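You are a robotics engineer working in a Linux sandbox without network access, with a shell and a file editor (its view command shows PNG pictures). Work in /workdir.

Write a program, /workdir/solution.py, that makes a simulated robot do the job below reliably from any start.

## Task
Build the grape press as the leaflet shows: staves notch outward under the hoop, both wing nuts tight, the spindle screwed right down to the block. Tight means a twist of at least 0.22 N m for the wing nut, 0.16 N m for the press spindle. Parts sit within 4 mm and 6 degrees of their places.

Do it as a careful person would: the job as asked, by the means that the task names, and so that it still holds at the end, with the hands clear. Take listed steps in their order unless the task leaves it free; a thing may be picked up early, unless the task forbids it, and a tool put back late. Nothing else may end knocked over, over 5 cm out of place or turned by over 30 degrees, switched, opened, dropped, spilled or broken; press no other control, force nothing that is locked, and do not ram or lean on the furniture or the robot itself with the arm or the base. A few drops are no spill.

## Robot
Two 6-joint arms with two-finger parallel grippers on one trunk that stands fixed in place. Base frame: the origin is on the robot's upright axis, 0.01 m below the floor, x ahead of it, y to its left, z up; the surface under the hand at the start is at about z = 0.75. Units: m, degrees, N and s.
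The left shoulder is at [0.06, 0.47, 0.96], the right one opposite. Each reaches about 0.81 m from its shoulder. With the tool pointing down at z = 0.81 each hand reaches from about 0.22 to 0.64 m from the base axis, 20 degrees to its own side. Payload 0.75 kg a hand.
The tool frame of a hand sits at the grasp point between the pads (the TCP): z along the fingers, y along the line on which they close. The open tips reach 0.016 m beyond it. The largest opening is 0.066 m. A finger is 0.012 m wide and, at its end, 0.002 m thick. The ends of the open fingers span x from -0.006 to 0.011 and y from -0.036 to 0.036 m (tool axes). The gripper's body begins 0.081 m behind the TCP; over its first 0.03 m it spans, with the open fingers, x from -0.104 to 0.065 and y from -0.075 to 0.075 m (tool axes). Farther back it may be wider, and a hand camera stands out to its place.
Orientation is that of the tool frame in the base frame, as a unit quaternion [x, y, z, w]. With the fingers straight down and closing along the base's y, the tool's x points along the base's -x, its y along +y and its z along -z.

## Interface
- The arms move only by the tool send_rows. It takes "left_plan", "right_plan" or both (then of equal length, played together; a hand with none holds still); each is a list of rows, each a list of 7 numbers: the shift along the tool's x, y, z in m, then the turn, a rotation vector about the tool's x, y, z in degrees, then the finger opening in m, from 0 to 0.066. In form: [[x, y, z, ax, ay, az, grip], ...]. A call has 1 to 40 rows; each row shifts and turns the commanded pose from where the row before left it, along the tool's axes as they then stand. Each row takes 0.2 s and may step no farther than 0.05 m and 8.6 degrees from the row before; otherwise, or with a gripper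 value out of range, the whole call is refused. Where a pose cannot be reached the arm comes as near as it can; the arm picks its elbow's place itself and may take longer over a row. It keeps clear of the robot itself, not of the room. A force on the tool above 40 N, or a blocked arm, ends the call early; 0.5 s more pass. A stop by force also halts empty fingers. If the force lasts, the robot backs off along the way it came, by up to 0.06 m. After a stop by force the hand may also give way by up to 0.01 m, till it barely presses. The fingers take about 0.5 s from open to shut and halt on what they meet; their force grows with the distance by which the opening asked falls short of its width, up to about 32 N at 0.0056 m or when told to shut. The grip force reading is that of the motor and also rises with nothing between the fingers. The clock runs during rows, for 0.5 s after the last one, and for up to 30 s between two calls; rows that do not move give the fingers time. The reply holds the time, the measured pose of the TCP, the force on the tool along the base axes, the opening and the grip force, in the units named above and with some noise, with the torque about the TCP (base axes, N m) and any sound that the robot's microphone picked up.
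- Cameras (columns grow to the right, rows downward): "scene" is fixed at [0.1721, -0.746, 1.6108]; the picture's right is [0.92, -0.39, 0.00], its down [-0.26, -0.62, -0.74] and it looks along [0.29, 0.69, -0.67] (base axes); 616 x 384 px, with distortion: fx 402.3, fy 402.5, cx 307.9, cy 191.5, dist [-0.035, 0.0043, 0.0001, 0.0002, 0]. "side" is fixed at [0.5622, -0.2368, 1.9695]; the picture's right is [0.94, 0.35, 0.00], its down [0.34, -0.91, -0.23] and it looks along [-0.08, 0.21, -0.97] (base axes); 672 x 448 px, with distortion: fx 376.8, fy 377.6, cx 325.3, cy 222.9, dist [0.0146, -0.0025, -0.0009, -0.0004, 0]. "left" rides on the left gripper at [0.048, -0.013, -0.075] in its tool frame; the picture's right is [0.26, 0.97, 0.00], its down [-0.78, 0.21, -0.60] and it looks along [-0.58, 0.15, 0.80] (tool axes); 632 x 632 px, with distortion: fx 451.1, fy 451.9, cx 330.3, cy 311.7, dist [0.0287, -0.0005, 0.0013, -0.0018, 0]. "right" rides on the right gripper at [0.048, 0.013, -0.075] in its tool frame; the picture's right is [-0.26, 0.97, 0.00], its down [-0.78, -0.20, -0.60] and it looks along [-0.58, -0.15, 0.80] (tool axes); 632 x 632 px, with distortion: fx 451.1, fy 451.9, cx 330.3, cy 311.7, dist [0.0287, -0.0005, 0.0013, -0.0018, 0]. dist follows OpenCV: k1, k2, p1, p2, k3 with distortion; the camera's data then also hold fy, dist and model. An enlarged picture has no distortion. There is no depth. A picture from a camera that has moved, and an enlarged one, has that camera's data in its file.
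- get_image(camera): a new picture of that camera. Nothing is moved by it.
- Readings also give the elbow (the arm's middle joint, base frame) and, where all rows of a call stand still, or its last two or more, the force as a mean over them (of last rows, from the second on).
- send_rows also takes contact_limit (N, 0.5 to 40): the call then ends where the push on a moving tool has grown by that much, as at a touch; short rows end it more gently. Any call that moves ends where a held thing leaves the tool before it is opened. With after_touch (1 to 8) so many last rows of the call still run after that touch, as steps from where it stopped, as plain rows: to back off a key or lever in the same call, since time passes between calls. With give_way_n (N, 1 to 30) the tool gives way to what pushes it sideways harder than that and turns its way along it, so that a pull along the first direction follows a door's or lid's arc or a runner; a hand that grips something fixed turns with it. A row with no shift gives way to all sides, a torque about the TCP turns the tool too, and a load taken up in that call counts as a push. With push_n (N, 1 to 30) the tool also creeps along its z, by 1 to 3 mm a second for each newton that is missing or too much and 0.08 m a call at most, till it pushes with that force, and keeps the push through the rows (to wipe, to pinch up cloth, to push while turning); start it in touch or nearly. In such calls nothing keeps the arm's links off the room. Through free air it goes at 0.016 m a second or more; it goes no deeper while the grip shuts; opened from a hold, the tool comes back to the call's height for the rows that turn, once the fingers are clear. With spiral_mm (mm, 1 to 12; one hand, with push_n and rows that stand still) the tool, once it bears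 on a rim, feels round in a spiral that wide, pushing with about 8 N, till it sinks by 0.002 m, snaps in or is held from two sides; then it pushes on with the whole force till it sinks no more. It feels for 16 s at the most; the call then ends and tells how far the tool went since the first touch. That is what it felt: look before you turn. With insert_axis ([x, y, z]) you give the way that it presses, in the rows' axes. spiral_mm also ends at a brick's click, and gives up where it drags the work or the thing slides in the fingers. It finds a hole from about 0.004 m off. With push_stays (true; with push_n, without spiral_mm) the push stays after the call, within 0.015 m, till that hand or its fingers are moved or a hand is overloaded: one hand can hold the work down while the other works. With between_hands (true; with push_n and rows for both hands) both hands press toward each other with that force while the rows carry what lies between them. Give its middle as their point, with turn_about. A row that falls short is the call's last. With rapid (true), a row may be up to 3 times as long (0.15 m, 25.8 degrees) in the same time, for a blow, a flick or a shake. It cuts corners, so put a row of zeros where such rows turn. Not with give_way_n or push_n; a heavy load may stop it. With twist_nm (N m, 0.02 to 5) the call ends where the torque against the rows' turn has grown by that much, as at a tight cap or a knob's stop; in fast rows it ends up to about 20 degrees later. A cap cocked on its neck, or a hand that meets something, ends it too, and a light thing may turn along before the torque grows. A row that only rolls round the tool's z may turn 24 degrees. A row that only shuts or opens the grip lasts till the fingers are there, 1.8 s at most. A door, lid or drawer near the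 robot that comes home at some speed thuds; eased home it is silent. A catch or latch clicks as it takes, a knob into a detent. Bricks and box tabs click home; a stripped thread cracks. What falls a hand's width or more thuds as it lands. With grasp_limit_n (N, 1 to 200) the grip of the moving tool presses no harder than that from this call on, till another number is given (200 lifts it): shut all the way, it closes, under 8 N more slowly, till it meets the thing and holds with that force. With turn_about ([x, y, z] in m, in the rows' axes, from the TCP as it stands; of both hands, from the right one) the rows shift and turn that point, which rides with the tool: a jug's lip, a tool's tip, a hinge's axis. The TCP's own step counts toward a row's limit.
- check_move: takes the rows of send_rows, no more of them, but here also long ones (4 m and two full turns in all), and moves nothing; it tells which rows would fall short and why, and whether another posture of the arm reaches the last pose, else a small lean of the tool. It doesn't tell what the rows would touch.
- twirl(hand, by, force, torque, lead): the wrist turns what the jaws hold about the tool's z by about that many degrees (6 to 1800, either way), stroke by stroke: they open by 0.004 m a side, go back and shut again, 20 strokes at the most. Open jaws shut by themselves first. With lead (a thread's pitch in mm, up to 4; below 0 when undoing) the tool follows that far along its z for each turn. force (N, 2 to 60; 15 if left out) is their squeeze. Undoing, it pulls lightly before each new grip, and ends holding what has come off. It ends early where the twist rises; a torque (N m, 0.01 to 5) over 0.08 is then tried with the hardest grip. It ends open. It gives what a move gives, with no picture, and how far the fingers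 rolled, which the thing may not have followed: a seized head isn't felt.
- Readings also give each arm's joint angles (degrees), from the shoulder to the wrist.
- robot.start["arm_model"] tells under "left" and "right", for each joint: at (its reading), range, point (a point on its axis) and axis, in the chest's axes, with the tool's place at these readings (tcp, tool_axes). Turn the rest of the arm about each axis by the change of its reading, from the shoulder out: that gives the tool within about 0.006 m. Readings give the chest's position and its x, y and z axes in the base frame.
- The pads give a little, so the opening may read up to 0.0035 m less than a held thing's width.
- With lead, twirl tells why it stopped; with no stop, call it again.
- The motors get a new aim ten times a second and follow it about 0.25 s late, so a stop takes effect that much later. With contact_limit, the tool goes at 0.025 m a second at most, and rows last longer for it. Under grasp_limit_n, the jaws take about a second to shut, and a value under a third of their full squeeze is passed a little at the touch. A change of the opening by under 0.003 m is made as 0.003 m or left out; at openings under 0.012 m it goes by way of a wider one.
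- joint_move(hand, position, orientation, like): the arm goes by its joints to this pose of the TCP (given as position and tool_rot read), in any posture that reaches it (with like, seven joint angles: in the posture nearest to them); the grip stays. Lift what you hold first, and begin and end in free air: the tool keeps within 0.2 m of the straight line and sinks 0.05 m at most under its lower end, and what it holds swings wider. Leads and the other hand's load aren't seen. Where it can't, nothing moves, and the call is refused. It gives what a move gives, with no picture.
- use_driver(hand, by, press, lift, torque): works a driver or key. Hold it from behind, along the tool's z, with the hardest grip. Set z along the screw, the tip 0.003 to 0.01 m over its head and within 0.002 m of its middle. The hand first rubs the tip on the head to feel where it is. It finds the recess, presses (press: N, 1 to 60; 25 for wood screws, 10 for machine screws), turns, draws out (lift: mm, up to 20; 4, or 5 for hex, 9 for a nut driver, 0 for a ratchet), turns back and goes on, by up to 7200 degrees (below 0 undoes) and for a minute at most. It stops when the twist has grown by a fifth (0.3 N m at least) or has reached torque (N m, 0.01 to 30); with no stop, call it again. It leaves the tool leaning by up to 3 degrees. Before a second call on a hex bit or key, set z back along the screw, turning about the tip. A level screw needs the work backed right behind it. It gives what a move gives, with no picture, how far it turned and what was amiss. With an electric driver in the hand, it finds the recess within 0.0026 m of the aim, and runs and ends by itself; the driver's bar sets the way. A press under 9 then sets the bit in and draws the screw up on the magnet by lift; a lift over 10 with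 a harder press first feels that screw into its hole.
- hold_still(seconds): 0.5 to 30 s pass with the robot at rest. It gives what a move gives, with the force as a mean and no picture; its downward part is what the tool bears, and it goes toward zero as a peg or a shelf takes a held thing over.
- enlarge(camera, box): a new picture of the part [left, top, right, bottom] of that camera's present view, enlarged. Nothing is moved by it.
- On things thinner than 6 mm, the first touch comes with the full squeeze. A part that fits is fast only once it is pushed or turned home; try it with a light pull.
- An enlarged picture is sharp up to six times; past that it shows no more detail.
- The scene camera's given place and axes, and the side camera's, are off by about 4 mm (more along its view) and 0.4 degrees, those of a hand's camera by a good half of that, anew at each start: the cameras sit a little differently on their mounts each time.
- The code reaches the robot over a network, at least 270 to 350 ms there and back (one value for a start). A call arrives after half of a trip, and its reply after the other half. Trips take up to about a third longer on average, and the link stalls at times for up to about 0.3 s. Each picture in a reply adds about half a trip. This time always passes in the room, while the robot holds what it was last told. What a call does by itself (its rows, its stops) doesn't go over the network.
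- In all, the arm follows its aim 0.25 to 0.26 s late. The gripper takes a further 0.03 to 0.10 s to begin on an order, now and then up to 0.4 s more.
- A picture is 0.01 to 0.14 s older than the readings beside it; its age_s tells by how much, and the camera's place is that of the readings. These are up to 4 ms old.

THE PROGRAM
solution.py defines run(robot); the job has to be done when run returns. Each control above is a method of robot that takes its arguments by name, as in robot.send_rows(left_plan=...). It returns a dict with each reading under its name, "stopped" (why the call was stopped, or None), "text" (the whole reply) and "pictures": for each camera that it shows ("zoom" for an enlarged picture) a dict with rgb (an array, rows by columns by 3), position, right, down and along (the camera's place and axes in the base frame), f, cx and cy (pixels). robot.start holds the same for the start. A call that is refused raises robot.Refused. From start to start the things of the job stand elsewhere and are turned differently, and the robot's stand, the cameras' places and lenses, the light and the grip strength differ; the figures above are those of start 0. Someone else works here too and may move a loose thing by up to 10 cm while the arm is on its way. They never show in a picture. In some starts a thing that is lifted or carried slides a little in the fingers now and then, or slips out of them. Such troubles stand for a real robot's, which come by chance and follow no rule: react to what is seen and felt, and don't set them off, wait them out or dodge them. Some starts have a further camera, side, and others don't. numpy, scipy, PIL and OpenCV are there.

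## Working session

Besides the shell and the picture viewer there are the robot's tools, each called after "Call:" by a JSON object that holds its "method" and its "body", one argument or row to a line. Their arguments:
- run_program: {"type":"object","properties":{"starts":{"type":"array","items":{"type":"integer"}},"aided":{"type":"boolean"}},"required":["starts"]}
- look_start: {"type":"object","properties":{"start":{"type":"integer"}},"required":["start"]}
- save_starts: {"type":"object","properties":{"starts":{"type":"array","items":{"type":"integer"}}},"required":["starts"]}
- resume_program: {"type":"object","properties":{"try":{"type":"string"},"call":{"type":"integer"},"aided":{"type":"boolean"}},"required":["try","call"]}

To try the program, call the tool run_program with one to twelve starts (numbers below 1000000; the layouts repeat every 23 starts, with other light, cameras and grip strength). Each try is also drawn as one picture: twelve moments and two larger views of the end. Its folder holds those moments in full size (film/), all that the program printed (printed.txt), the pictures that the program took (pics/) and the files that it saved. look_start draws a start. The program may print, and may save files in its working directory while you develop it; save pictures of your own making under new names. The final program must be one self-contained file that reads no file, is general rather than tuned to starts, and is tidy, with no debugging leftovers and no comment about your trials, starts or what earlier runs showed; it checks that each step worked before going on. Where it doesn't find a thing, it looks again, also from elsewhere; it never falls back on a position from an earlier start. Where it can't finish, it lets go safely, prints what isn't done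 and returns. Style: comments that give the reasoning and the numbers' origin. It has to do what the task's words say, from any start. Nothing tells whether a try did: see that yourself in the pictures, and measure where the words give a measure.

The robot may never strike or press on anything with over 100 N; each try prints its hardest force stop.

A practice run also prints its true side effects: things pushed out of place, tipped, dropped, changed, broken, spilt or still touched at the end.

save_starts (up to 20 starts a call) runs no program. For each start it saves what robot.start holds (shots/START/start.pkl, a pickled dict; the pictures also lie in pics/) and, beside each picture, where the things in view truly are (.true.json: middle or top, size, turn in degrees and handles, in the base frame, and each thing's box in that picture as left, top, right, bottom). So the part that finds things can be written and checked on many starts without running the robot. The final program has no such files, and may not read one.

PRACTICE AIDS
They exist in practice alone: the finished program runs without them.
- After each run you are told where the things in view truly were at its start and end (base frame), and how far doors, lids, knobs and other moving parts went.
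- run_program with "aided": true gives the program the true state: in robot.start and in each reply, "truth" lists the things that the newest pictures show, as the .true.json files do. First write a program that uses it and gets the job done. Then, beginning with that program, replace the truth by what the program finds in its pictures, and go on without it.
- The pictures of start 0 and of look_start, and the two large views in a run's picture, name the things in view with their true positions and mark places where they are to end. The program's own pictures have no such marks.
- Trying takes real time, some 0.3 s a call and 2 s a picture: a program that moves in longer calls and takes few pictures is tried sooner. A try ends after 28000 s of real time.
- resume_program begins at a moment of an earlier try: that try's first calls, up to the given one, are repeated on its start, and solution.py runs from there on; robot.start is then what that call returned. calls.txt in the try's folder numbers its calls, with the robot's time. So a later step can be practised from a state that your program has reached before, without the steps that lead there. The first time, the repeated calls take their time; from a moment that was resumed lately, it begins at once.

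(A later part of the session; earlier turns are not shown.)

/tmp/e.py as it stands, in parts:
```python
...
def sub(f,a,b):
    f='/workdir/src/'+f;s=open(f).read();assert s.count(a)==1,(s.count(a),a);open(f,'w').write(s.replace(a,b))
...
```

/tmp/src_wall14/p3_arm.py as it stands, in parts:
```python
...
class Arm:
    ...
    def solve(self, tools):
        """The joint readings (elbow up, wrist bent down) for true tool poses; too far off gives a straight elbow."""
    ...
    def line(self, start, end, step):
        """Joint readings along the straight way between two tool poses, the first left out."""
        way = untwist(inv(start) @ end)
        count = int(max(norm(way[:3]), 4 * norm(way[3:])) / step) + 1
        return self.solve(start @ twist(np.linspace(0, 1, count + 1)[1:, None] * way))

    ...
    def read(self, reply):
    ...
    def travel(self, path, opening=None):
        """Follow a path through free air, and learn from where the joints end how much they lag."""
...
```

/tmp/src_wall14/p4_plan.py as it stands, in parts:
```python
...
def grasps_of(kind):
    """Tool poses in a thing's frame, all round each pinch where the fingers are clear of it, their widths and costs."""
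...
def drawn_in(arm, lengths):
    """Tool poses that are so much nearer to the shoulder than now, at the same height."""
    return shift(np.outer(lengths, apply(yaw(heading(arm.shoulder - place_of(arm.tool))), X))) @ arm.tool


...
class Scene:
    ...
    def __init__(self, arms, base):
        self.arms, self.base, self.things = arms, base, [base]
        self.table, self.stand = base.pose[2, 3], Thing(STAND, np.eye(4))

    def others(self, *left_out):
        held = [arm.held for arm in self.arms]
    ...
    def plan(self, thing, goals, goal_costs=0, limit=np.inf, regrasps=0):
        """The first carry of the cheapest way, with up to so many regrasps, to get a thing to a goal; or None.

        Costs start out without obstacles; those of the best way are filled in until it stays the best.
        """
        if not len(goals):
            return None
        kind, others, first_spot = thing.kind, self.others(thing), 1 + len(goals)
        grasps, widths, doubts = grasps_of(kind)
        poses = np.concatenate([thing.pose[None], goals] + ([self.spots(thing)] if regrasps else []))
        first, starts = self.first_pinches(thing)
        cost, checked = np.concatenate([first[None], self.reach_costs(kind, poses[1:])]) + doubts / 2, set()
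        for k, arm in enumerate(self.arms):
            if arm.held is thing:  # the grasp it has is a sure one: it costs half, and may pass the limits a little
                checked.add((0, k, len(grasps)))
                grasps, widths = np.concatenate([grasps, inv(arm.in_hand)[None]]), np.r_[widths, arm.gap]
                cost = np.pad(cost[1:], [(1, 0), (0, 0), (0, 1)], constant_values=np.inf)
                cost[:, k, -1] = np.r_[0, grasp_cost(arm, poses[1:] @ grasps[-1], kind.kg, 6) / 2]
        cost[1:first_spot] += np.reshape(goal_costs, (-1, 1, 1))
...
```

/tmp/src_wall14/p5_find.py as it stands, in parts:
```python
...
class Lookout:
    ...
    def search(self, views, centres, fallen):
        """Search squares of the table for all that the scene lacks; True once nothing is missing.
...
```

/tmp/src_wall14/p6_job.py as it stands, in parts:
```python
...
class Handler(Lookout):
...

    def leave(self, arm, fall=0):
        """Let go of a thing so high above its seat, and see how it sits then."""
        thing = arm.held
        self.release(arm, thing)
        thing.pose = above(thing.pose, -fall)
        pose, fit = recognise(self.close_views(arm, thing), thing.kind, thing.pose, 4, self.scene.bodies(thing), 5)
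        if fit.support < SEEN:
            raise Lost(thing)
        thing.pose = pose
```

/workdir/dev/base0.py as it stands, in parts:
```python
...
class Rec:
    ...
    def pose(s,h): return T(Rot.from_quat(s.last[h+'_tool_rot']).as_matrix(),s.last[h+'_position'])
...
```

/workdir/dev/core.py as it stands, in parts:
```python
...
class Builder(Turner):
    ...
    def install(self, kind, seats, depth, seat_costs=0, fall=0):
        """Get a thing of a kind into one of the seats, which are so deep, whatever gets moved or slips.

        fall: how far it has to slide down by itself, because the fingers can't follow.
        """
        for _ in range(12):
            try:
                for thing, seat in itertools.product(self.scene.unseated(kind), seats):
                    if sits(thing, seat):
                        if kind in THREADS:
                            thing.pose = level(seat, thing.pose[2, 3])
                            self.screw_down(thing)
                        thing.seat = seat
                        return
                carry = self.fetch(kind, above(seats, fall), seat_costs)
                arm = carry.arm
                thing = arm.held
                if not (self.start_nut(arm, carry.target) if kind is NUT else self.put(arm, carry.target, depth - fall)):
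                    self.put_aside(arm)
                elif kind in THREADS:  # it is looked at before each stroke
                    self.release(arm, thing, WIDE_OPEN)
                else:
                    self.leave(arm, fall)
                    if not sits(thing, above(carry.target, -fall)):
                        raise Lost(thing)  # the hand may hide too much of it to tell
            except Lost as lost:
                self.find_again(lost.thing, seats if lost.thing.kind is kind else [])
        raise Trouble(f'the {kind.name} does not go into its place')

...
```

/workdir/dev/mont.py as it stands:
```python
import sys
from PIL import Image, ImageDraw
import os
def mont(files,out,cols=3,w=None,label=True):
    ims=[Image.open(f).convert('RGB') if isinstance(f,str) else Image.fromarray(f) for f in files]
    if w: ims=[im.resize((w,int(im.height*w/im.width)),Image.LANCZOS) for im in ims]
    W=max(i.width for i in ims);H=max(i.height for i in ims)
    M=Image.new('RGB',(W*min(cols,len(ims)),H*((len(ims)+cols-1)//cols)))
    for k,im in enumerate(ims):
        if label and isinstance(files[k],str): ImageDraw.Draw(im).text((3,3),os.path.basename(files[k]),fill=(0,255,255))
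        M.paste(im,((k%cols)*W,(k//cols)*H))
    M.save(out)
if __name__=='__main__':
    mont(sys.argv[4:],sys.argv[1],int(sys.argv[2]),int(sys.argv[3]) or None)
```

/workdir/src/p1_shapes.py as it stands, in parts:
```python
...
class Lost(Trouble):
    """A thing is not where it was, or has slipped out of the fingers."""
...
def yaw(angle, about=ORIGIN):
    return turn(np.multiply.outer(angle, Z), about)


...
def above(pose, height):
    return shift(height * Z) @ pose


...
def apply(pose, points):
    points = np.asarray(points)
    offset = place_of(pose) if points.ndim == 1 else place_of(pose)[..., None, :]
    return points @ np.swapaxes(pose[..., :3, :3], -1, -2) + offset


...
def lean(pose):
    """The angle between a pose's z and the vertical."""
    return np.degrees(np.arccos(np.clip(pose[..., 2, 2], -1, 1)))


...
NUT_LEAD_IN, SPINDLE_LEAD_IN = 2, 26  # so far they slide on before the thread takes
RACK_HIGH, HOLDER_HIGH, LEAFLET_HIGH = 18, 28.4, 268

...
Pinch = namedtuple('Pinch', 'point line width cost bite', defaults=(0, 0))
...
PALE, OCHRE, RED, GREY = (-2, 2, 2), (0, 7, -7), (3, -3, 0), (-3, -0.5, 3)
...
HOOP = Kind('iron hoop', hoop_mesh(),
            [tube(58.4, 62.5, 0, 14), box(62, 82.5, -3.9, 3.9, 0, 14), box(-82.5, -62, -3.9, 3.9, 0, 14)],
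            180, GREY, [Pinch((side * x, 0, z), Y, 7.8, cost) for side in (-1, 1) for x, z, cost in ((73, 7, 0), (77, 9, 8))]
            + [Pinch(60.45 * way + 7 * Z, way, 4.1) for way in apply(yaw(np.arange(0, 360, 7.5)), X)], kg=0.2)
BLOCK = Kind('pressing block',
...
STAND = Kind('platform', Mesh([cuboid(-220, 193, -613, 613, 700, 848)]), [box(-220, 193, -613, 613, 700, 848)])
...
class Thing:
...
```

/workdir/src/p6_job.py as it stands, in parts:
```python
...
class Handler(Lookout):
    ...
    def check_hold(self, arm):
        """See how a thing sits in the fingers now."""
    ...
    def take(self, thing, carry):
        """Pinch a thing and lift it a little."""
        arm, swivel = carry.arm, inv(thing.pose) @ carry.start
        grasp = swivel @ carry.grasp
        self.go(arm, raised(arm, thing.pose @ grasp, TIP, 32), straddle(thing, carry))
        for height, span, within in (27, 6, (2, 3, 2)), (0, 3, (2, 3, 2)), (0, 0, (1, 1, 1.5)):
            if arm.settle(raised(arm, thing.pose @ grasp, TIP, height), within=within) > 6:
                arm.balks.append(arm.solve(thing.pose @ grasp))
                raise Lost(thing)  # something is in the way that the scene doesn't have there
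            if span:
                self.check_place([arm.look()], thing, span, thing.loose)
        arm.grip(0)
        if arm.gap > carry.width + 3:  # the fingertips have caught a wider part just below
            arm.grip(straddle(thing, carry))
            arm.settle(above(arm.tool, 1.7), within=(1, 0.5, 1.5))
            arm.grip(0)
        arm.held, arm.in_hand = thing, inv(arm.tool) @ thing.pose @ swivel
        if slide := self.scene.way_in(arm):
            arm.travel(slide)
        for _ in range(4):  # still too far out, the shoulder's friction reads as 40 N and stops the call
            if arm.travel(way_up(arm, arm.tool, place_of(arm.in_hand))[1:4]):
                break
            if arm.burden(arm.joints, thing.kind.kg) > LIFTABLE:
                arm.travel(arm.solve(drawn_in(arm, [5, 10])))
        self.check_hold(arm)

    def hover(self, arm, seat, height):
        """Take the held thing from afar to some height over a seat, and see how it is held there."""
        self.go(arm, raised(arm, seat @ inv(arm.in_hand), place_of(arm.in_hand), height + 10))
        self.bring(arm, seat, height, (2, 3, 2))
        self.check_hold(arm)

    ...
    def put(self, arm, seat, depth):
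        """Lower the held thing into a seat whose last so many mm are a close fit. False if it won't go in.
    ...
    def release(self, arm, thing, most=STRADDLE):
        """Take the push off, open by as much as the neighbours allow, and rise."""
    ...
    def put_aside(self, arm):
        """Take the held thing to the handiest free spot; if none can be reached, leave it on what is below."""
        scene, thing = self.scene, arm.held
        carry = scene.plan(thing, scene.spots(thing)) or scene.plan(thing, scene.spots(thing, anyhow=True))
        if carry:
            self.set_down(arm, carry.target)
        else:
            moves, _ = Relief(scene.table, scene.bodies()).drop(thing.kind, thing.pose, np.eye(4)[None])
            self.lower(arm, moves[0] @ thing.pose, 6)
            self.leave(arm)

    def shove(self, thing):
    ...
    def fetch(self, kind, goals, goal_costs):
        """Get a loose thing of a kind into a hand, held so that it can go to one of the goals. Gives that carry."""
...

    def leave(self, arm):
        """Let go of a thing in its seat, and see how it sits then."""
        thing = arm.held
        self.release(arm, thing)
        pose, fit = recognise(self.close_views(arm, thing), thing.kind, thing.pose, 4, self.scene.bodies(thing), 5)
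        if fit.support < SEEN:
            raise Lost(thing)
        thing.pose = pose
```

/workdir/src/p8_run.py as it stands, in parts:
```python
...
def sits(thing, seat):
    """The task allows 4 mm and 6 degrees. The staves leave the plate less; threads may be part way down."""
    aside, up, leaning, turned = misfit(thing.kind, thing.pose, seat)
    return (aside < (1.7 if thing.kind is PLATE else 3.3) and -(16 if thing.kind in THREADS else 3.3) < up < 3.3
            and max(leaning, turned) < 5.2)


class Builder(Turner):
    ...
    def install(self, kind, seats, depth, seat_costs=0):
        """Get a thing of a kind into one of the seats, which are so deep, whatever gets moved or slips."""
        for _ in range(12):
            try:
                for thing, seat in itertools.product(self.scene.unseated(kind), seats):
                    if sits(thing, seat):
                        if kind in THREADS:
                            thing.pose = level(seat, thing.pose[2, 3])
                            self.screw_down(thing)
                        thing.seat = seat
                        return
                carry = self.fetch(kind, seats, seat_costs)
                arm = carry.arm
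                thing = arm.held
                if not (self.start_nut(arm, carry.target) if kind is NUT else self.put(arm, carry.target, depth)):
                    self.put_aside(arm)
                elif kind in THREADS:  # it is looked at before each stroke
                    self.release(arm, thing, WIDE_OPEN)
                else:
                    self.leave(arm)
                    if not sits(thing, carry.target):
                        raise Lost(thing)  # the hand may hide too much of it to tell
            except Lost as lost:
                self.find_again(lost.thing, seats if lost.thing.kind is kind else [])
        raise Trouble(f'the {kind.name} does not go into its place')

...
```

```bash
cd /workdir; cat dev/tools.py dev/x1.py; cat dev/tr.sh dev/sum.sh; dev/tr.sh 055_start52 586 640 200
```

```text
# ---- development layer: logging and overlays ----
import pickle, time, os, sys, traceback
np.set_printoptions(suppress=True,linewidth=200,precision=1)
LOG=[];T0=time.time();STATE={'n':0,'clock':0,'truth':[],'k':0}
class Rec:
    def __init__(s,robot):
        s.r=robot;s.start=robot.start;s.Refused=robot.Refused;LOG.append(('start',{},dict(robot.start),0));STATE['truth']=robot.start.get('truth',[])
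    def __getattr__(s,n):
        if n.startswith('_'): raise AttributeError(n)
        def f(**k):
            r=getattr(s.r,n)(**k);STATE['n']+=1;STATE['clock']=r.get('clock',STATE['clock']);STATE['last']=r
            if r.get('truth'): STATE['truth']=r['truth']
            q=dict(r);q['pictures']={c:{a:b for a,b in p.items() if a!='rgb'} for c,p in r['pictures'].items()}
            LOG.append((n,k,q,STATE['n']))
            extra=[l for l in r['text'].split('\n') if not l.startswith(('clock','left_','right_','left joints','right joints','chest','taken','stops so far'))]
            if extra and n not in('get_image','enlarge'): say('  !',n,' | '.join(extra)[:400])
            return r
        return f
def say(*a):
    with open('trace.txt','a') as f: print(f"[{STATE['n']} {STATE['clock']:.0f}s]",*a,file=f)
def draw(v,bodies,others=(),col=(0,255,0),im=None):
    if im is None: im=v.rgb.copy()
    if len(bodies):
        p,n=v.outline(bodies,others,4)
        for u in v.project(p): im[int(round(u[1])),int(round(u[0]))]=col
    return im
def snap(tag,views,bodies=(),others=()):
    STATE['k']+=1
    for i,v in enumerate(views): cv2.imwrite(f"d{STATE['n']:04d}_{STATE['k']:03d}_{tag}{i}.jpg",draw(v,bodies,others)[...,::-1],[cv2.IMWRITE_JPEG_QUALITY,92,cv2.IMWRITE_JPEG_SAMPLING_FACTOR,cv2.IMWRITE_JPEG_SAMPLING_FACTOR_444])
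_locate=locate
def locate(views,bodies,frame,span,doubt,others=(),*a,**k):
    f=_locate(views,bodies,frame,span,doubt,others,*a,**k);tag=sys._getframe(1).f_code.co_name
    if tag not in QUIET:
        say('   ',tag,f'sup {f.support:.2f} n {f.count}',untwist(inv(frame)@f.move@frame),'sd',np.sqrt(np.diag(inv(f.sureness+np.diag(1/np.square(doubt,dtype=float))))))
        snap(tag,views,[(m,f.move@p) for m,p in bodies],others)
    return f
QUIET=set()
KINDS={k.name:k for k in(BASE,PLATE,STAVE,HOOP,BLOCK,BEAM,NUT,SPINDLE)}
def truth_things(job):
    for t in LOG[0][2]['truth']:
        k=KINDS.get(t['name'])
        if k:
            th=Thing(k,shift([t['centre'][0]*1000,t['centre'][1]*1000,job.scene.table])@yaw(t['yaw']+(90 if k in(HOOP,BEAM) else 0))@k.rests[0]);th.rest=k.rests[0];job.scene.things.append(th)
def save(job,tag):
    T=job.scene.things
    d=dict(things=[{**t.__dict__,'kind':t.kind.name} for t in T],arms=[{**{k:v for k,v in a.__dict__.items() if k not in('robot','palm','palm_dots')},'held':T.index(a.held) if a.held else None} for a in job.arms],
           job={k:v for k,v in job.__dict__.items() if k not in('robot','arms','scene','views')})
    pickle.dump(d,open(f"ck_{STATE['n']}.pkl",'wb'));pickle.dump(LOG,open('log.pkl','wb'));say('CKPT',tag,f'real {time.time()-T0:.0f} cpu {time.process_time():.0f}')
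def restore(job,path):
    d=pickle.load(open(path,'rb'));T=[];K={k.name:k for k in globals().values() if isinstance(k,Kind)}
    for t in d['things']:
        th=Thing(K[t['kind']],t['pose']);th.__dict__.update({**t,'kind':K[t['kind']]});T.append(th)
    job.scene=Scene(job.arms,T[0]);job.scene.things=T;job.__dict__.update(d['job'])
    for a,x in zip(job.arms,d['arms']):
        now=a.joints;a.__dict__.update({**x,'held':None if x['held'] is None else T[x['held']]});say('resume diff',now-a.joints);far=abs(now-a.joints).max()>2;a.joints=now
        if far: a.jump(now+SAG)
    STATE['n']=int(path.split('_')[-1][:-4])
def guarded(f):
    def run(robot):
        try: f(Rec(robot))
        except Exception: say(traceback.format_exc());print(traceback.format_exc()[-600:])
        finally: pickle.dump(LOG,open('log.pkl','wb'));say('END',f'real {time.time()-T0:.0f} cpu {time.process_time():.0f}')
    return run
QUIET|={'vanished','likeliest','recognise','find_leaflet','<genexpr>','<listcomp>','calibrate','find_base'}
def tr(name,p):
    c=[t for t in STATE['truth'] if t['name']==name]
    if c:
        t=min(c,key=lambda t:norm(np.array(t['centre'])*1000-p));return t['centre'],t['yaw'],t['tilt'],t['foot_top_z']
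    return ''
def wrapm(cls,name,before=None,after=None):
    f=getattr(cls,name)
    def g(s,*a,**k):
        n=STATE['n']
        if before: before(s,*a,**k)
        r=f(s,*a,**k)
        if after: after(r,STATE['n']-n,s,*a,**k)
        return r
    setattr(cls,name,g)
def rel(job,pose):
    p=inv(job.scene.base.pose)@pose;return np.r_[place_of(p),lean(p),heading(p[:3,0])]
wrapm(Arm,'settle',after=lambda r,n,s,tool,point=TIP,*a,**k:say('   settle',round(r,1),n,-s.error(tool,point),'q',s.joints))
wrapm(Arm,'grip',after=lambda r,n,s,o,**k:say('   grip',round(o,1),'gap',round(s.gap,1)))
wrapm(Handler,'lower',after=lambda r,n,s,arm,pose,b:say('   lower',untwist(inv(pose)@arm.tool@arm.in_hand)))
_misfit=misfit
def misfit(*a):
    r=_misfit(*a);sys._getframe(1).f_code.co_name!='sits' and say('   misfit',r);return r
wrapm(Handler,'take',before=lambda s,th,c:say('TAKE',th.kind.name,c.arm.name,c.width,'swivel',round(heading((c.start@inv(th.pose))[:3,0])),apply(c.grasp,TIP),'tilt',round(180-float(lean(th.pose@c.grasp))),'cost',round(c.cost,1),'final',c.final,'at',rel(s,th.pose),tr(th.kind.name,th.middle)))
wrapm(Handler,'put',before=lambda s,arm,seat,d:say('PUT',arm.held.kind.name,rel(s,seat),'gap',round(arm.gap,1)),after=lambda r,n,s,*a:say('put',r,n))
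wrapm(Handler,'leave',before=lambda s,arm,*a:STATE.update(th=arm.held),after=lambda r,n,s,*a,**k:say('LEFT',rel(s,STATE['th'].pose)))
wrapm(Handler,'inspect',after=lambda r,n,s,arm,th,near:say('inspected',th.kind.name,rel(s,th.pose)))
wrapm(Scene,'way_in',after=lambda r,n,s,arm:len(r) and say('SLIDE',len(r),arm.burden(arm.joints,arm.held.kind.kg),arm.burden(r[-1],arm.held.kind.kg)))
def _stock(r,n,s,lost=None,*a,**k):
    say('STOCK',n,f'cpu {time.process_time():.0f}')
    for t in s.scene.things[1:] if not lost else s.scene.things[-1:]: say('  FOUND' if lost else '     ',t.kind.name,rel(s,t.pose),tr(t.kind.name,t.middle) if lost else '')
def _far(s,fallen=False):
    if fallen and HASTY: raise Trouble('dev: not found nearby')
wrapm(Lookout,'take_stock',before=_far,after=_stock)
wrapm(Lookout,'find_again',before=lambda s,lost,seats:(say('LOST',lost.kind.name,rel(s,lost.pose),[l.split()[-1] for l in traceback.format_exc().split('\n') if ', in ' in l and ', in g' not in l][1:]),print('lost',lost.kind.name,STATE['n'])),after=_stock)
wrapm(Turner,'check_thread',after=lambda r,n,s,arm,th:say('  thread',rel(s,th.pose),'lag',round(r)))
wrapm(Turner,'swing',after=lambda r,n,s,arm,th,angle,**k:say('  swing',arm.name,angle,*[a for a in k if k[a]],r,'gap',round(arm.gap,1),'tq',arm.torque))
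wrapm(Turner,'best_stroke',after=lambda r,n,*a:say('  stroke',r[0].name,np.array(r[1]),r[2]))
wrapm(Turner,'start_nut',after=lambda r,n,*a:say('START NUT',r,n))
import fcntl,ctypes,resource
_search=Lookout.search
def search(s,*a):
    with open(f'/tmp/lock{os.getpid()%2}','w') as f:
        fcntl.flock(f,fcntl.LOCK_EX);r=_search(s,*a)
        for v in a[0]: v.edges,v.maps,v.telling=None,{},v.free
        ctypes.CDLL('libc.so.6').malloc_trim(0);say('searched',r,'MB',resource.getrusage(0).ru_maxrss//1024);return r
Lookout.search=search
wrapm(Handler,'put_aside',before=lambda s,a:say('ASIDE',a.held.kind.name))
_install=Builder.install
def install(s,kind,goals,*a,**k):
    if kind is not STAVE and any(t.kind is kind and t.seat is not None and norm(place_of(t.seat)-place_of(goals[0]))<20 for t in s.scene.things): return
    r=_install(s,kind,goals,*a,**k);save(s,kind.name)
    if STOP==kind.name: raise Trouble('dev stop')
    return r
Builder.install=install
_look=Builder.look_around
def look_around(s):
    if RESUME: restore(s,f'/workdir/runs/{RESUME}.pkl');STATE['n']+=1
    else: _look(s);save(s,'found')
Builder.look_around=look_around
_run=run
@guarded
def run(robot):
    global RESUME
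    if robot.start['clock']>1:
        import glob
        for f in sorted(glob.glob('/workdir/runs/*/ck_*.pkl')):
            c=os.path.dirname(f)+'/calls.txt'
            if os.path.exists(c) and f"\n{f.split('_')[-1][:-4]} {robot.start['clock']:.1f} s" in open(c).read(): RESUME=f[14:-4]
        print('resume',RESUME,robot.start['clock']);assert RESUME
        robot.start=dict(robot.start,pictures=pickle.load(open(f'/workdir/runs/{RESUME.split("/")[0]}/first.pkl','rb')),**{k:v for k,v in robot.hold_still(seconds=.5).items() if k!='pictures'})
    pickle.dump(dict(robot.start['pictures']),open('first.pkl','wb'))
    _run(robot)
RESUME=STOP=None;HASTY=True
_likeliest=likeliest
def likeliest(v,kind,*a,**k):
    r=_likeliest(v,kind,*a,**k);say('likeliest',kind.name,len(v),place_of(r[0]),round(r[1].support,2));return r
wrapm(Lookout,'calibrate',after=lambda r,n,s,arm:say('CALIB',arm.name,len(arm.sightings),arm.calibrate(),arm.faults))

# practice drops: the fingers open for a moment at a random row of a carry
DROP={};SKIP=False;RNG=np.random.default_rng(os.getpid())
def _plan_drop(s,th,c):
    k=th.kind.name.split()[-1];STATE['drop']=None
    if RNG.random()<DROP.get(k,0) and STATE.get('dropped',0)<(1 if th.kind is STAVE else DROPS): STATE['drop']=4 if RNG.random()<DROP.get('low',.3) else int(RNG.integers(8,DROP.get('rows',60)));STATE['arm']=c.arm
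wrapm(Handler,'take',before=_plan_drop)
wrapm(Handler,'lower',before=lambda *a:STATE.update(drop=None))
def _send_rows(s,**k):
    f=Rec.__getattr__(s,'send_rows');a=STATE.get('arm');key=a and a.name+'_plan'
    if STATE.get('drop') is not None and a.held and key in k:
        n=STATE['drop'];STATE['drop']-=len(k[key])
        if STATE['drop']<=0:
            STATE.update(drop=None,dropped=STATE['dropped']+1);say('DROP');rows=[list(r) for r in k[key][:min(n+2,35)]]+[[0]*7 for _ in range(5)]
            for r in rows[max(n-1,0):-3]: r[6]=min(a.gap/1000+.008,.066)
            r=f(**{key:rows});r['stopped']='dev drop';return r
    return f(**k)
Rec.send_rows=_send_rows
_install2=Builder.install
def install2(s,kind,goals,*a,**kw):
    STATE['dropped']=0
    try: _install2(s,kind,goals,*a,**kw)
    except Trouble as e:
        if not SKIP or kind is BEAM or 'dev stop' in str(e): raise
        say('GAVE UP',e);print('gave up',STATE['n'],e);save(s,'gave up');s.clear_hands()
        if not s.scene.missing(kind): s.scene.unseated(kind)[-1].seat=goals[np.argmin(a[1])] if kind is STAVE else np.eye(4)
        elif kind is STAVE: s.scene.things.append(Thing(STAVE,shift([0,0,0]),goals[np.argmin(a[1])]))
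        for k in STOCK: STOCK[k]-=s.scene.missing(k)
Builder.install=install2
def pack(v): return dict(call=v.call,pose=v.pose.copy(),free=cv2.imencode('.png',v.free)[1])
wrapm(View,'__init__',after=lambda r,n,s,p:setattr(s,'call',STATE['n']))
def _dump(s,views,points):
    if len(s.scene.things)>2: pickle.dump(dict(views=[pack(v) for v in views],points=points,things=[(t.kind.name,t.pose,t.seat) for t in s.scene.things]),open(f"sv_{STATE['n']}.pkl",'wb'))
wrapm(Lookout,'search',before=lambda s,v,c,f:_dump(s,v,c))
wrapm(Lookout,'find_askew',before=lambda s,k,p,v:_dump(s,v,[place_of(p[-1])]))
wrapm(Scene,'plan_shove',after=lambda r,n,s,th:say('SHOVE',th.kind.name,r[0].name,r[1],apply(inv(s.base.pose)@r[2][[0,-1]],TIP).round().tolist()))
NOSCREW=False;DROPS=1
_screw=Turner.screw_down
Turner.screw_down=lambda s,th:None if NOSCREW else _screw(s,th)
_survey=Lookout.survey
def survey(s,points,aside,cameras):
    if aside==-160 and any(t.seat is not None for t in s.scene.things) and SKIP: raise Trouble('dev: not found on the table')
    return _survey(s,points,aside,cameras)
Lookout.survey=survey
NOSIDE=0
def _noside(r,n,s,robot):
    if RNG.random()<NOSIDE: s.fixed=['scene'];say('NOSIDE');print('no side camera')
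wrapm(Lookout,'__init__',after=_noside)
_stand=Builder.stand_staves
Builder.stand_staves=lambda s:_stand(s) if s.scene.unseated(STAVE) else None
#!/bin/bash
# trace of a run from call $2 to $3, compact
awk -v a=${2:-0} -v b=${3:-99999} '{n=substr($1,2)+0; if($1!~/^\[/ || (n>=a && n<=b)) print}' /workdir/runs/$1/trace.txt | sed -E 's/ sd \[[^]]*\]//; s/ [0-9]+s\]/]/; s/ +/ /g; s/\[ /[/g; s/ \]/]/g' | cut -c1-${4:-170}
#!/bin/bash
/workdir/dev/tr.sh $1 ${2:-0} ${3:-99999} 200 | grep -E "TAKE|put |LOST|FOUND|SLIDE|DROP|GAVE|ASIDE|END|START|!" | sed -E '/FOUND/!s/\(\[.*//; s/oak stave/st/; s/send_rows stopped in//; s/; the comm.*//; s/ \(the readings.*//; s/TAKE //; s/(\.[0-9]{2})[0-9]+/\1/g' | cut -c1-130 | awk '/put True/{printf " >%s", $4; next} /passed its limit/{printf " F";next} {printf "\n%s", $0}'; echo
[586] LEFT [-54. -0.5 35.7 1.2 179.3]
[586] CKPT oak stave real 1199 cpu 234
[590] inspected iron hoop [161.6 275.5 0.7 0.4 74.5]
[590] TAKE iron hoop left 4.1 swivel 0 [48. 36.8 7.] tilt 38 cost 9.2 final False at [161.6 275.5 0.7 0.4 74.5] ([0.731, 0.258, 0.737], -22.0, 0, [0.73, 0.744])
[591] settle 2.5 0 [0.8 -1. 2.2 0. 0.3 -0.3] q [20.3 57.1 59.4 -36.9 33.4 60.3]
[592] check_place sup 0.77 n 289 [2.3 1.8 -1.6 -0.3 -0.2 -0.2]
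[593] settle 1.9 1 [-1.7 -0.4 -0.6 0.2 0.3 0.2] q [20.1 60.6 59.1 -39.8 30.6 63.9]
[594] check_place sup 0.76 n 252 [-0.4 -0. 0.2 0.7 0.3 -0.]
[596] settle 1.2 2 [-0.8 0.1 -0.9 -0.1 -0.2 0.3] q [20.2 60.7 59. -40.5 30.8 64.4]
[597] grip 0 gap 5.8
[599] check_hold sup 0.38 n 174 [-0.9 -0.7 -0.1 -1.4 -0.1 1.2]
[599] check_hold sup 0.70 n 168 [1.3 1. -1.2 -0.1 -0.3 1.4]
[602] settle 0.5 1 [-0.3 -0.4 -0.1 0.1 -0.3 -0.5] q [72.1 37.3 105.6 -65.2 34. 119.7]
[603] check_hold sup 0.70 n 169 [0. -0. 0. -0.1 0.1 0.2]
[603] check_hold sup 0.70 n 169 [0.1 -0. -0. -0.2 0. 0.1]
[604] settle 1.6 1 [-0.6 0.8 -1.2 0.4 0.1 -0.1] q [72.1 39. 105.3 -66. 33.5 121.3]
[605] lower [0. -0.5 -0.4 -0.1 0. 0.1]
[606] check_hold sup 0.62 n 170 [-0. 0.1 -0.2 -0.1 -0.5 0.1]
[606] check_hold sup 0.63 n 169 [0. 0.1 -0.3 -0.1 -0.5 0.]
[608] grip 21.3 gap 20.9
[613] inspected iron hoop [-215.6 -27.2 1.1 0.2 51.3]
[613] TAKE iron hoop left 7.8 swivel 0 [73. 0. 7.] tilt 30 cost 0.3 final True at [-215.6 -27.2 1.1 0.2 51.3] ([0.32, 0.003, 0.737], -45.0, 0, [0.73, 0.744])
[615] settle 1.6 1 [0.8 1. 0.9 0. -0.4 -0.] q [42.7 46.8 77.4 33.2 58.7 -109.8]
[616] check_place sup 0.81 n 324 [-0.3 -0.5 -0.6 -0.1 0. -0.1]
[617] settle 1.6 1 [-1. 0.5 -1.1 0.2 0.2 0.1] q [42.8 50.6 76.8 34.4 56.6 -111.5]
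[618] check_place sup 0.75 n 201 [-0.5 -0.9 -0.9 -0.1 0. -0.]
[621] settle 0.7 3 [0.4 -0.5 0.1 -0.1 -0.3 0.2] q [42.9 50.5 76.8 34.6 56.1 -111.8]
[622] grip 0 gap 7.6
[624] check_hold sup 0.36 n 56 [-0.6 -0. -0.3 -0. 1.5 -0.1]
[624] check_hold sup 0.89 n 91 [1.1 -0.6 -1.4 0.2 17.1 -0.1]
[624] PUT iron hoop [0. 0. 117. 0. 180.] gap 7.6
[626] ! send_rows stopped in row 5 (left hand): the force on the tool passed its limit at 42 N (the readings are from after the stop); the commanded pose is now the measured one
[627] ! send_rows stopped in row 6 (left hand): the force on the tool passed its limit at 41 N (the readings are from after the stop); the commanded pose is now the measured one
[628] ! send_rows stopped in row 6 (left hand): the force on the tool passed its limit at 48 N (the readings are from after the stop); the commanded pose is now the measured one
[629] ! send_rows stopped in row 6 (left hand): the force on the tool passed its limit at 44 N (the readings are from after the stop); the commanded pose is now the measured one
[630] ! send_rows stopped in row 5 (left hand): the force on the tool passed its limit at 40 N (the readings are from after the stop); the commanded pose is now the measured one
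[631] ! send_rows stopped in row 6 (left hand): the force on the tool passed its limit at 43 N (the readings are from after the stop); the commanded pose is now the measured one
[631] GAVE UP the left arm keeps being stopped (stopped in row 6 (left hand): the force on the tool passed its limit at 43 N (the readings are from after the stop); the commanded pose is now the measu
[631] CKPT gave up real 1280 cpu 242
[631] ASIDE iron hoop
[632] ! send_rows stopped in row 37 (left hand): the force on the tool passed its limit at 40 N (the readings are from after the stop); the commanded pose is now the measured one
[633] ! send_rows stopped in row 5 (left hand): the force on the tool passed its limit at 44 N (the readings are from after the stop); the commanded pose is now the measured one
[634] ! send_rows stopped in row 5 (left hand): the force on the tool passed its limit at 42 N (the readings are from after the stop); the commanded pose is now the measured one
[635] ! send_rows stopped in row 5 (left hand): the force on the tool passed its limit at 45 N (the readings are from after the stop); the commanded pose is now the measured one
[636] ! send_rows stopped in row 6 (left hand): the force on the tool passed its limit at 42 N (the readings are from after the stop); the commanded pose is now the measured one
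[637] ! send_rows stopped in row 6 (left hand): the force on the tool passed its limit at 45 N (the readings are from after the stop); the commanded pose is now the measured one
[637] ASIDE iron hoop
[638] ! send_rows stopped in row 6 (left hand): the force on the tool passed its limit at 46 N (the readings are from after the stop); the commanded pose is now the measured one
[639] ! send_rows stopped in row 6 (left hand): the force on the tool passed its limit at 42 N (the readings are from after the stop); the commanded pose is now the measured one
[640] ! send_rows stopped in row 6 (left hand): the force on the tool passed its limit at 45 N (the readings are from after the stop); the commanded pose is now the measured one
```

```bash
cd /workdir; python3 - <<'E'
import glob,re
for f in sorted(glob.glob('runs/0[3-5]*/trace.txt')):
    L=open(f).read().split('\n')
    for i,l in enumerate(L):
        if 'TAKE iron hoop' in l and ' 7.8 ' in l:
            m=re.search(r'\[( *-?7\d[^\]]*)\] tilt (\d+)',l)
            out=[];last=None
            for k in L[i+1:i+70]:
                if 'TAKE' in k or 'LEFT' in k or 'LOST' in k: out.append(k.split(']')[1][:12]);break
                if 'check_hold' in k:
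                    n=k.split()[0];v=re.search(r'sup (\S+) n \d+ \[([^\]]*)\]',k)
                    if n==last and float(v.group(1))<=sup+.08: continue
                    if n==last: out.pop()
                    out.append(v.group(2).split()[4]);last=n;sup=float(v.group(1))
            print(f[5:17],m and ' '.join(m.group(1).split()),m and m.group(2),*out[:9])
E
```

```text
038_start25/ 73. 0. 7. 23  LOST iron h
038_start25/ 73. 0. 7. 23 -0. 4. 0.1  LEFT [   0.
038_start26/ -73. 0. 7. 53  LOST iron h
038_start26/ -73. 0. 7. 53  LOST iron h
038_start26/ -73. 0. 7. 53  LOST iron h
038_start26/ -73. 0. 7. 53  LOST iron h
038_start26/ -73. 0. 7. 53  LOST iron h
038_start26/ -73. 0. 7. 53  LOST iron h
038_start26/ -73. 0. 7. 53  LOST iron h
038_start26/ -73. 0. 7. 53  LOST iron h
038_start26/ -73. 0. 7. 53  LOST iron h
038_start26/ -73. 0. 7. 53  LOST iron h
038_start26/ -73. 0. 7. 53  LOST iron h
038_start26/ -73. 0. 7. 53  LOST iron h
038_start3/t -73. -0. 7. 15 0.3 -0.9 -0.3  LEFT [ -0.1
038_start41/ 73. 0. 7. 23  LOST iron h
038_start41/ 73. 0. 7. 30 0.3 0.3 -0.6  LEFT [  2.7
043_start10/ 73. 0. 7. 30 0.3 4.9 -0.9  LEFT [  1.3
043_start14/ -73. 0. 7. 15 0.9 0. -0.5  LEFT [  0.3
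043_start16/ 73. 0. 7. 53  LOST iron h
043_start16/ 73. 0. 7. 53 0.7 -0.2 -0.2  LEFT [  2.8
043_start19/ -73. 0. 7. 30 0. 0.4 -0.8  LEFT [  1.5
043_start21/ 73. 0. 7. 38 0. 3.2 0.5  LEFT [  0.8
043_start23/ -73. 0. 7. 30 0.2  LOST iron h
043_start23/ 73. 0. 7. 38 -0.1 0.3 -0.2  LEFT [   0.
043_start7/t -73. 0. 7. 30  LOST iron h
043_start7/t -73. 0. 7. 38  LOST iron h
043_start7/t -73. 0. 7. 38 0.4 -0.1 -0.7  LEFT [  2. 
044_start24/ -73. 0. 7. 30 0.2 -0. -1.1  LEFT [  1.9
044_start27/ 73. 0. 7. 30 0.1 0.9 0.5  LEFT [  1.9
044_start28/ 73. 0. 7. 30 0.1 0. -0.5  LEFT [  2.6
044_start29/ 73. 0. 7. 30 0.3 -0.2 -1.2 -0.3 -0.5 1.4 -0.3 -0.6 2.
044_start31/ -73. 0. 7. 23 -0. 0.1 -0.6  LEFT [  1. 
044_start32/ 73. 0. 7. 45  LOST iron h
044_start32/ -73. 0. 7. 38 0.3 -0.2 0.2  LEFT [  1.3
044_start35/ -73. 0. 7. 30 0.1 -0.1 -1.  LEFT [  1.5
045_start33/ 73. 0. 7. 30 -0.1 0.5 -0.3  LEFT [  2.1
045_start36/ -73. 0. 7. 30 -0.1 -0.1 -0.4  LEFT [  2. 
045_start37/ -73. 0. 7. 15 0.2 0.5 -1.4  LEFT [  0.5
045_start39/ 73. 0. 7. 53 0.2 3.2 0.  LEFT [   1.
045_start40/ 73. 0. 7. 23  LOST iron h
045_start40/ 73. 0. 7. 30 0.3 0.3 -0.5  LEFT [  1.7
045_start49/ -73. 0. 7. 45 0.4 -0.1 -0.5  LEFT [  0.9
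045_start99/ -73. 0. 7. 38 0.4 -0.1 0.  TAKE iron h
045_start99/ -73. 0. 7. 38 0.1 0.1 -0.2  LEFT [  1.2
048_start39/ 73. 0. 7. 53 0.2 -0.1 0.7  LEFT [   1.
050_start34/ -73. 0. 7. 30 -0.1 0.5 -1.  LEFT [  3.3
050_start34/ -73. 0. 7. 30 1.7 0. -0.7  LEFT [  1.2
050_start38/ -73. 0. 7. 38 -0. 3.2 -0.5  LEFT [  0.6
050_start41/ 73. 0. 7. 23 0.7  LOST iron h
050_start41/ 73. 0. 7. 23  LOST iron h
050_start41/ 73. -0. 7. 15 0.2 5.9 -0.4  LEFT [   2.
050_start42/ -73. 0. 7. 30 0.3 0.2 -0.3  LEFT [  1.2
050_start43/ -73. 0. 7. 30 0.1 -0.1 -0.6  LEFT [  0.5
050_start44/ -73. 0. 7. 15 0.3 0.7 -0.8  LEFT [  1.6
050_start45/ 73. 0. 7. 30 0. 0.5 0.1  LEFT [   0.
055_start46/ -73. 0. 7. 23 0.2 0.7 0.  LEFT [  1. 
055_start47/ -73. 0. 7. 30 0.1 0.9 -1.4  LEFT [  3.4
055_start47/ 73. 0. 7. 30 1.4 -0.1 -1.6  LEFT [  1.3
055_start48/ -73. 0. 7. 23 -0.2 0.4 -0.6  LEFT [  1.6
055_start51/ 73. 0. 7. 30 0. 0.1 -0.4  LEFT [  1.3
055_start52/ 73. 0. 7. 30 17.1 18.4 -0.9
055_start53/ -73. 0. 7. 30 0.2 -0.2 -0.1 0.1 -0. 0.3 -0.3 1. -0.2
055_start53/ -73. 0. 7. 38 -0.4 0.1 -0.5 0.7 -0.8  LEFT [  2.7
055_start57/ -73. 0. 7. 30 0.2 0. -1.  LEFT [  0.5
056_start52/ 73. 0. 7. 30 18. -1.1  TAKE iron h
056_start52/ None None 17.2 -0.6  TAKE iron h
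056_start52/ 73. 0. 4. 30 15.6 0.1  TAKE iron h
056_start52/ None None 17.4 -0.6  TAKE iron h
056_start52/ None None 5.3 2.2  TAKE iron h
056_start52/ None None
```

```bash
cd /workdir; cat /tmp/e.py; python3 - <<'E'
exec(open('/tmp/e.py').read())
sub('p1_shapes.py','''            180, GREY, [Pinch((side * x, 0, z), Y, 7.8, cost) for side in (-1, 1) for x, z, cost in ((73, 7, 0), (77, 9, 8))]
            + [Pinch(60.45 * way + 7 * Z, way, 4.1) for way in apply(yaw(np.arange(0, 360, 7.5)), X)], kg=0.2)''',
'''            180, GREY, [Pinch(60.45 * way + 7.5 * Z, way, 4.1) for way in apply(yaw(np.arange(0, 360, 7.5)), X)]
            + [Pinch((side * x, 0, z), Y, LUG, cost) for side in (-1, 1) for x, z, cost in ((72, 7, 0), (77, 9, 8))],
            twins=np.outer(np.arange(20, 180, 20), Z), kg=0.2)''')
sub('p1_shapes.py','''RACK_HIGH, HOLDER_HIGH''','''LUG = 7.8  # the thickness of the hoop's two lugs
RACK_HIGH, HOLDER_HIGH''')
sub('p4_plan.py','''        self.table, self.stand = base.pose[2, 3], Thing(STAND, np.eye(4))
''','''        self.table, self.stand = base.pose[2, 3], Thing(STAND, np.eye(4))
        self.weak_grip = False  # whether it has proved too weak to hold the hoop out by a lug
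''')
sub('p4_plan.py','''        grasps, widths, doubts = grasps_of(kind)
        poses = np''','''        grasps, widths, doubts = grasps_of(kind)
        doubts = doubts + 40 * (widths == LUG) * self.weak_grip
        poses = np''')
sub('p6_job.py','''            arm.travel(slide)
''','''            arm.travel(slide)
        foot, pinched = arm.tool, arm.in_hand
''')
sub('p6_job.py','''                arm.travel(arm.solve(drawn_in(arm, [5, 10])))
        self.check_hold(arm)
''','''                arm.travel(arm.solve(drawn_in(arm, [5, 10])))
        self.check_hold(arm)
        if carry.width == LUG and lean(inv(pinched) @ arm.in_hand) > 12:  # the hoop's far side has stayed down
            self.scene.weak_grip, thing.pose = True, foot @ pinched
            arm.travel(arm.line(arm.tool, foot, 10))
            self.release(arm, thing)
            raise Lost(thing)
''')
sub('p6_job.py','''    def leave(self, arm):
        """Let go of a thing in its seat, and see how it sits then."""
        thing = arm.held
        self.release(arm, thing)
''','''    def leave(self, arm, fall=0):
        """Let go of a thing so high above its seat, and see how it sits then."""
        thing = arm.held
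        self.release(arm, thing)
        thing.pose = above(thing.pose, -fall)
''')
sub('p8_run.py','''                carry = self.fetch(kind, seats, seat_costs)
''','''                # Held by its wall, the hoop has to slide the last bit by itself: the inner finger meets the staves.
                fall = 8 * (kind is HOOP and self.scene.weak_grip)
                carry = self.fetch(kind, above(seats, fall), seat_costs)
''')
sub('p8_run.py','self.put(arm, carry.target, depth))','self.put(arm, carry.target, depth - fall))')
sub('p8_run.py','''                    self.leave(arm)
                    if not sits(thing, carry.target):''','''                    self.leave(arm, fall)
                    if not sits(thing, above(carry.target, -fall)):''')
E
python3 dev/build.py; cat dev/findtest.py | head -60; cat dev/py
```

```text
import sys;sys.path.insert(0,'/workdir/dev')
def sub(f,a,b):
    f='/workdir/src/'+f;s=open(f).read();assert s.count(a)==1,(s.count(a),a);open(f,'w').write(s.replace(a,b))
def between(f,a,b,new):
    f='/workdir/src/'+f;s=open(f).read();assert s.count(a)==1,(s.count(a),a);i=s.index(a);j=s.index(b,i);open(f,'w').write(s[:i]+new+s[j:])
from off import *
_r=core.recognise;SUP={}
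def rec(*a):
    p,f=_r(*a);SUP[p.tobytes()]=f.support;return p,f
core.recognise=rec
for s in sys.argv[2:]:
    V,r,T=survey_of(s if '_' in s else '025_start'+s);V=V[-int(sys.argv[1]):];t=time.time()
    job=Lookout.__new__(Lookout);job.arms=list(r.arms.values());job.scene=Scene(job.arms,Thing(BASE,r.base));Q=[V];job.middle=r.base@shift(80*Z);job.fixed=[]
    def survey(*a):
        if not Q: raise Trouble('again')
        return Q.pop()
    job.survey=survey
    try: job.take_stock()
    except Trouble as e: print(e,[k.name for k in (LEAFLET,*STOCK) if job.scene.missing(k)])
    o=[]
    for th in job.scene.things[1:]:
        c=[x for x in T if x.kind is th.kind];sup=SUP.get(th.pose.tobytes(),0)
        if not c: o.append(f'{th.kind.name[-4:]}{100*sup:.0f}{untwist(inv(r.base)@th.pose)[[0,1,5]].astype(int)}');continue
        x=min(c,key=lambda x:norm(x.middle-th.middle));d=norm((x.middle-th.middle)[:2]);a=wrap(heading(th.pose[:3,0])-heading(x.pose[:3,0]),th.kind.period or 1)*(th.kind is not SPINDLE)
        o.append(f"{th.kind.name.split()[-1][:2]}{100*sup:.0f}"+(f'!({d:.0f},{a:.0f})' if d>22 or abs(a)>9 else ''))
    print(s,f'{time.time()-t:.0f}s',*o,flush=True)
#!/bin/bash
cd /workdir/dev; PYTHONPATH=/workdir/dev:$PYTHONPATH OMP_NUM_THREADS=1 python3 "$@"
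```

```bash
cd /workdir; grep -n "hoop" runs/059_start61/trace.txt | cut -c1-220; cat dev/off.py
```

```text
22:[85 162s]       iron hoop [154.6 335.2   0.    0.6   2.3] 
381:[551 1032s] inspected iron hoop [153.5 334.3   1.    0.4   4.5]
382:[551 1032s] TAKE iron hoop left 4.1 swivel 0 [-55.8 -23.1   8. ] tilt 45 cost 7.5 final True at [153.5 334.3   1.    0.4   4.5] ([0.721, 0.295, 0.742], 17.0, 0, [0.735, 0.749])
392:[560 1047s] PUT iron hoop [  0.   0. 125.   0.  -0.] gap 5.5
407:[578 1074s] CKPT iron hoop real 1166 cpu 239
"offline helpers"
import sys,pickle,glob,os,time,json
sys.path.insert(0,'/workdir/dev')
from core import *
import core
from mont import mont
np.set_printoptions(suppress=True,linewidth=200,precision=2)
def draw(v,bodies,others=(),k=1,col=(0,255,0),im=None):
    if im is None:
        im=v.rgb.copy();im[v.free==0,2]|=96;im=cv2.resize(im,None,fx=k,fy=k,interpolation=cv2.INTER_CUBIC)
    if len(bodies):
        p,n=v.outline(bodies,others,4/k)
        for u in (v.project(p)+.5)*k-.5: im[int(round(u[1])),int(round(u[0]))]=col
    return im
def load(run):
    "list of (call, kwargs, state, picture)"
    run='/workdir/runs/'+run
    L=pickle.load(open(run+'/log.pkl','rb'));fs=sorted((f for f in glob.glob(run+'/pics/*.png') if not os.path.basename(f).startswith('000')),key=lambda f:int(os.path.basename(f).split('_')[0]))
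    P=[];last={}
    if L[0][2]['clock']>1: fs=fs[len(L[0][2]['pictures']):]
    for n,k,q,i in L:
        last.update(q)
        for c,p in q.get('pictures',{}).items():
            if n=='start': continue
            p.update(file=fs[len(P)],cam=k['camera'],zoom=c=='zoom',state=dict(last),call=i);P.append(p)
    return L,P
def pic(p): return {**p,'rgb':cv2.imread(p['file'])[...,::-1].copy()}
class Fake:
    def __init__(s,start): s.start=start
    def get_image(s,camera): return {'pictures':{camera:pic(s.p)}}
def handview(arm,p):
    arm.robot=Fake(None);arm.robot.p=p;arm.read(p['state']);return arm.look()
class Run:
    "views of a run with the calibration of one of its checkpoints"
    def __init__(s,run,ck=None):
        s.L,s.P=load(run);cks=sorted(glob.glob(f'/workdir/runs/{run}/ck_*.pkl'),key=lambda f:int(f.split('_')[-1][:-4]))
        s.ck=pickle.load(open(cks[-1] if ck is None else f'/workdir/runs/{ck}.pkl' if isinstance(ck,str) else f'/workdir/runs/{run}/ck_{ck}.pkl','rb'))
        st=pickle.load(open('/workdir/shots/0/start.pkl','rb'));s.arms={h:Arm(Fake(st),h) for h in('left','right')}
        for a,x in zip(s.arms.values(),s.ck['arms']): a.faults=x['faults'];a.mount=x['mount'];a.sightings=x['sightings']
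        s.base=s.ck['things'][0]['pose'];s.truth=s.L[0][2].get('truth')
    def view(s,call):
        p=[p for p in s.P if p['call']==call][0]
        if p['cam'] in s.arms and not p['zoom']: return handview(s.arms[p['cam']],p)
        v=View(pic(p));v.pose=s.ck['job']['fixes'][p['cam']]@v.pose;return v
def show(ims,cols=3,w=640,out='/tmp/m.png'):
    ims=[cv2.resize(i,(w,int(i.shape[0]*w/i.shape[1])),interpolation=cv2.INTER_AREA) if i.shape[1]!=w else i for i in ims];rows=[]
    for k in range(0,len(ims),cols):
        r=ims[k:k+cols];h=max(i.shape[0] for i in r);row=np.zeros((h,w*cols,3),np.uint8)
        for j,i in enumerate(r): row[:i.shape[0],j*w:j*w+w]=i
        rows.append(row)
    cv2.imwrite(out,np.vstack(rows)[...,::-1])
def fitparams(make,p,views,reaches=(8,5,3,2,2),sd=None):
    "make(p,k) -> (bodies,others) for view k; Gauss-Newton on edges, by finite differences of nearest edge"
    p=np.array(p,float);p0=p.copy();sd=np.full(len(p),20.) if sd is None else np.array(sd,float)
    def ends(b): return np.concatenate([m.edges[:,:2]@q[:3,:3].T+q[:3,3] for m,q in b])
    for reach in reaches:
        Js=[];os_=[];cs=[]
        for k,v in enumerate(views):
            b,o=make(p,k);pts,n=v.outline(b,o,5)
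            if not len(pts): continue
            off,c=v.match(pts,n,reach);E=ends(b);d=E[:,1]-E[:,0]
            t=np.clip(((pts[:,None]-E[:,0])*d).sum(2)/((d*d).sum(1)+1e-9),0,1);e=norm(E[:,0]+t[...,None]*d-pts[:,None],axis=2).argmin(1);t=t[np.arange(len(e)),e][:,None]
            J=[]
            for i in range(len(p)):
                E2=ends(make(p+np.eye(len(p))[i]*.05,k)[0]);J.append(((v.project(E2[e,0]*(1-t)+E2[e,1]*t)-v.project(E[e,0]*(1-t)+E[e,1]*t))*n).sum(1)/.05)
            Js.append(np.array(J).T);os_.append(off);cs.append(c)
        J,off,c=map(np.concatenate,(Js,os_,cs));s=np.zeros(len(p))
        for _ in range(6):
            m=off-J@s;W=J.T*c/(1+(4*m/reach)**2);s=np.linalg.solve(W@J+np.diag(1/sd**2),W@off-(p-p0)/sd**2)
        p=p+s
    print('sup',np.mean(c*(abs(m)<1)).round(2),'p',p,'sd',np.sqrt(np.diag(inv(W@J+np.diag(1/sd**2)))));return p
KINDS={k.name:k for k in vars(core).values() if isinstance(k,Kind)}
def survey_of(run):
    V=[]
    for d in pickle.load(open(f'/workdir/runs/{run}/views.pkl','rb')):
        v=View.__new__(View);v.__dict__.update(d);v.open=v.telling=v.free;v.edges=None;v.maps={};v.image=np.log(cv2.GaussianBlur(np.float32(v.rgb),(0,0),.8)+60);V.append(v)
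    r=Run(run);T=[Thing(k,shift([t['centre'][0]*1000,t['centre'][1]*1000,r.base[2,3]])@yaw(t['yaw']+(90 if k in(HOOP,BEAM) else 0))@k.rests[0]) for t in r.truth for k in [KINDS.get(t['name'])] if k and k.pinches]
    for a in r.arms.values(): a.joints=PARKED+[0,1.,.2,0,0,0]
    for v in V[:-12]: v.blockers=r.arms['left'].bodies()+r.arms['right'].bodies()
    return V,r,T
def things_of(r): return [Thing(KINDS[t['kind']],t['pose'],t['seat']) for t in r.ck['things']]
def file_of(r,call): return [p['file'] for p in r.P if p['call']==call][0]
def job_of(r):
    j=Builder.__new__(Builder);j.arms=list(r.arms.values());T=things_of(r);j.scene=Scene(j.arms,T[0]);j.scene.things=T;j.__dict__.update(r.ck['job']);return j
def survey_job(run,call,r=None):
    "job and views of the survey that ended at a call"
    r=r or Run(run);d=pickle.load(open(f'/workdir/runs/{run}/sv_{call}.pkl','rb'));j=job_of(r)
    T=[Thing(KINDS[n],p,s) for n,p,s in d['things']];j.scene=Scene(j.arms,T[0]);j.scene.things=T;V=[]
    for x in d['views']:
        p=[p for p in r.P if p['call']==x['call']][0];v=View(pic(p));v.pose=x['pose'];v.free=v.open=v.telling=cv2.imdecode(x['free'],0);v.cam=p['cam'];v.call=x['call']
        if p['zoom']:
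            for a in j.arms: a.read(p['state'])
            v.blockers+=j.arms[0].bodies()+j.arms[1].bodies()
        V.append(v)
    truth=[]
    for n,k,q,i in r.L:
        if d['views'][0]['call']<=i<=call:
            for t in q.get('truth') or []:
                if not any(u['name']==t['name'] and norm(np.subtract(u['centre'],t['centre']))<.004 for u in truth): truth.append(t)
    return j,V,truth,d['points']
def unknown(j,truth):
    return [t for t in truth if t['name'] in KINDS and KINDS[t['name']].pinches and not any(h.kind.name==t['name'] and norm(h.middle-np.array(t['centre'])*1000)<22 for h in j.scene.things)]
```

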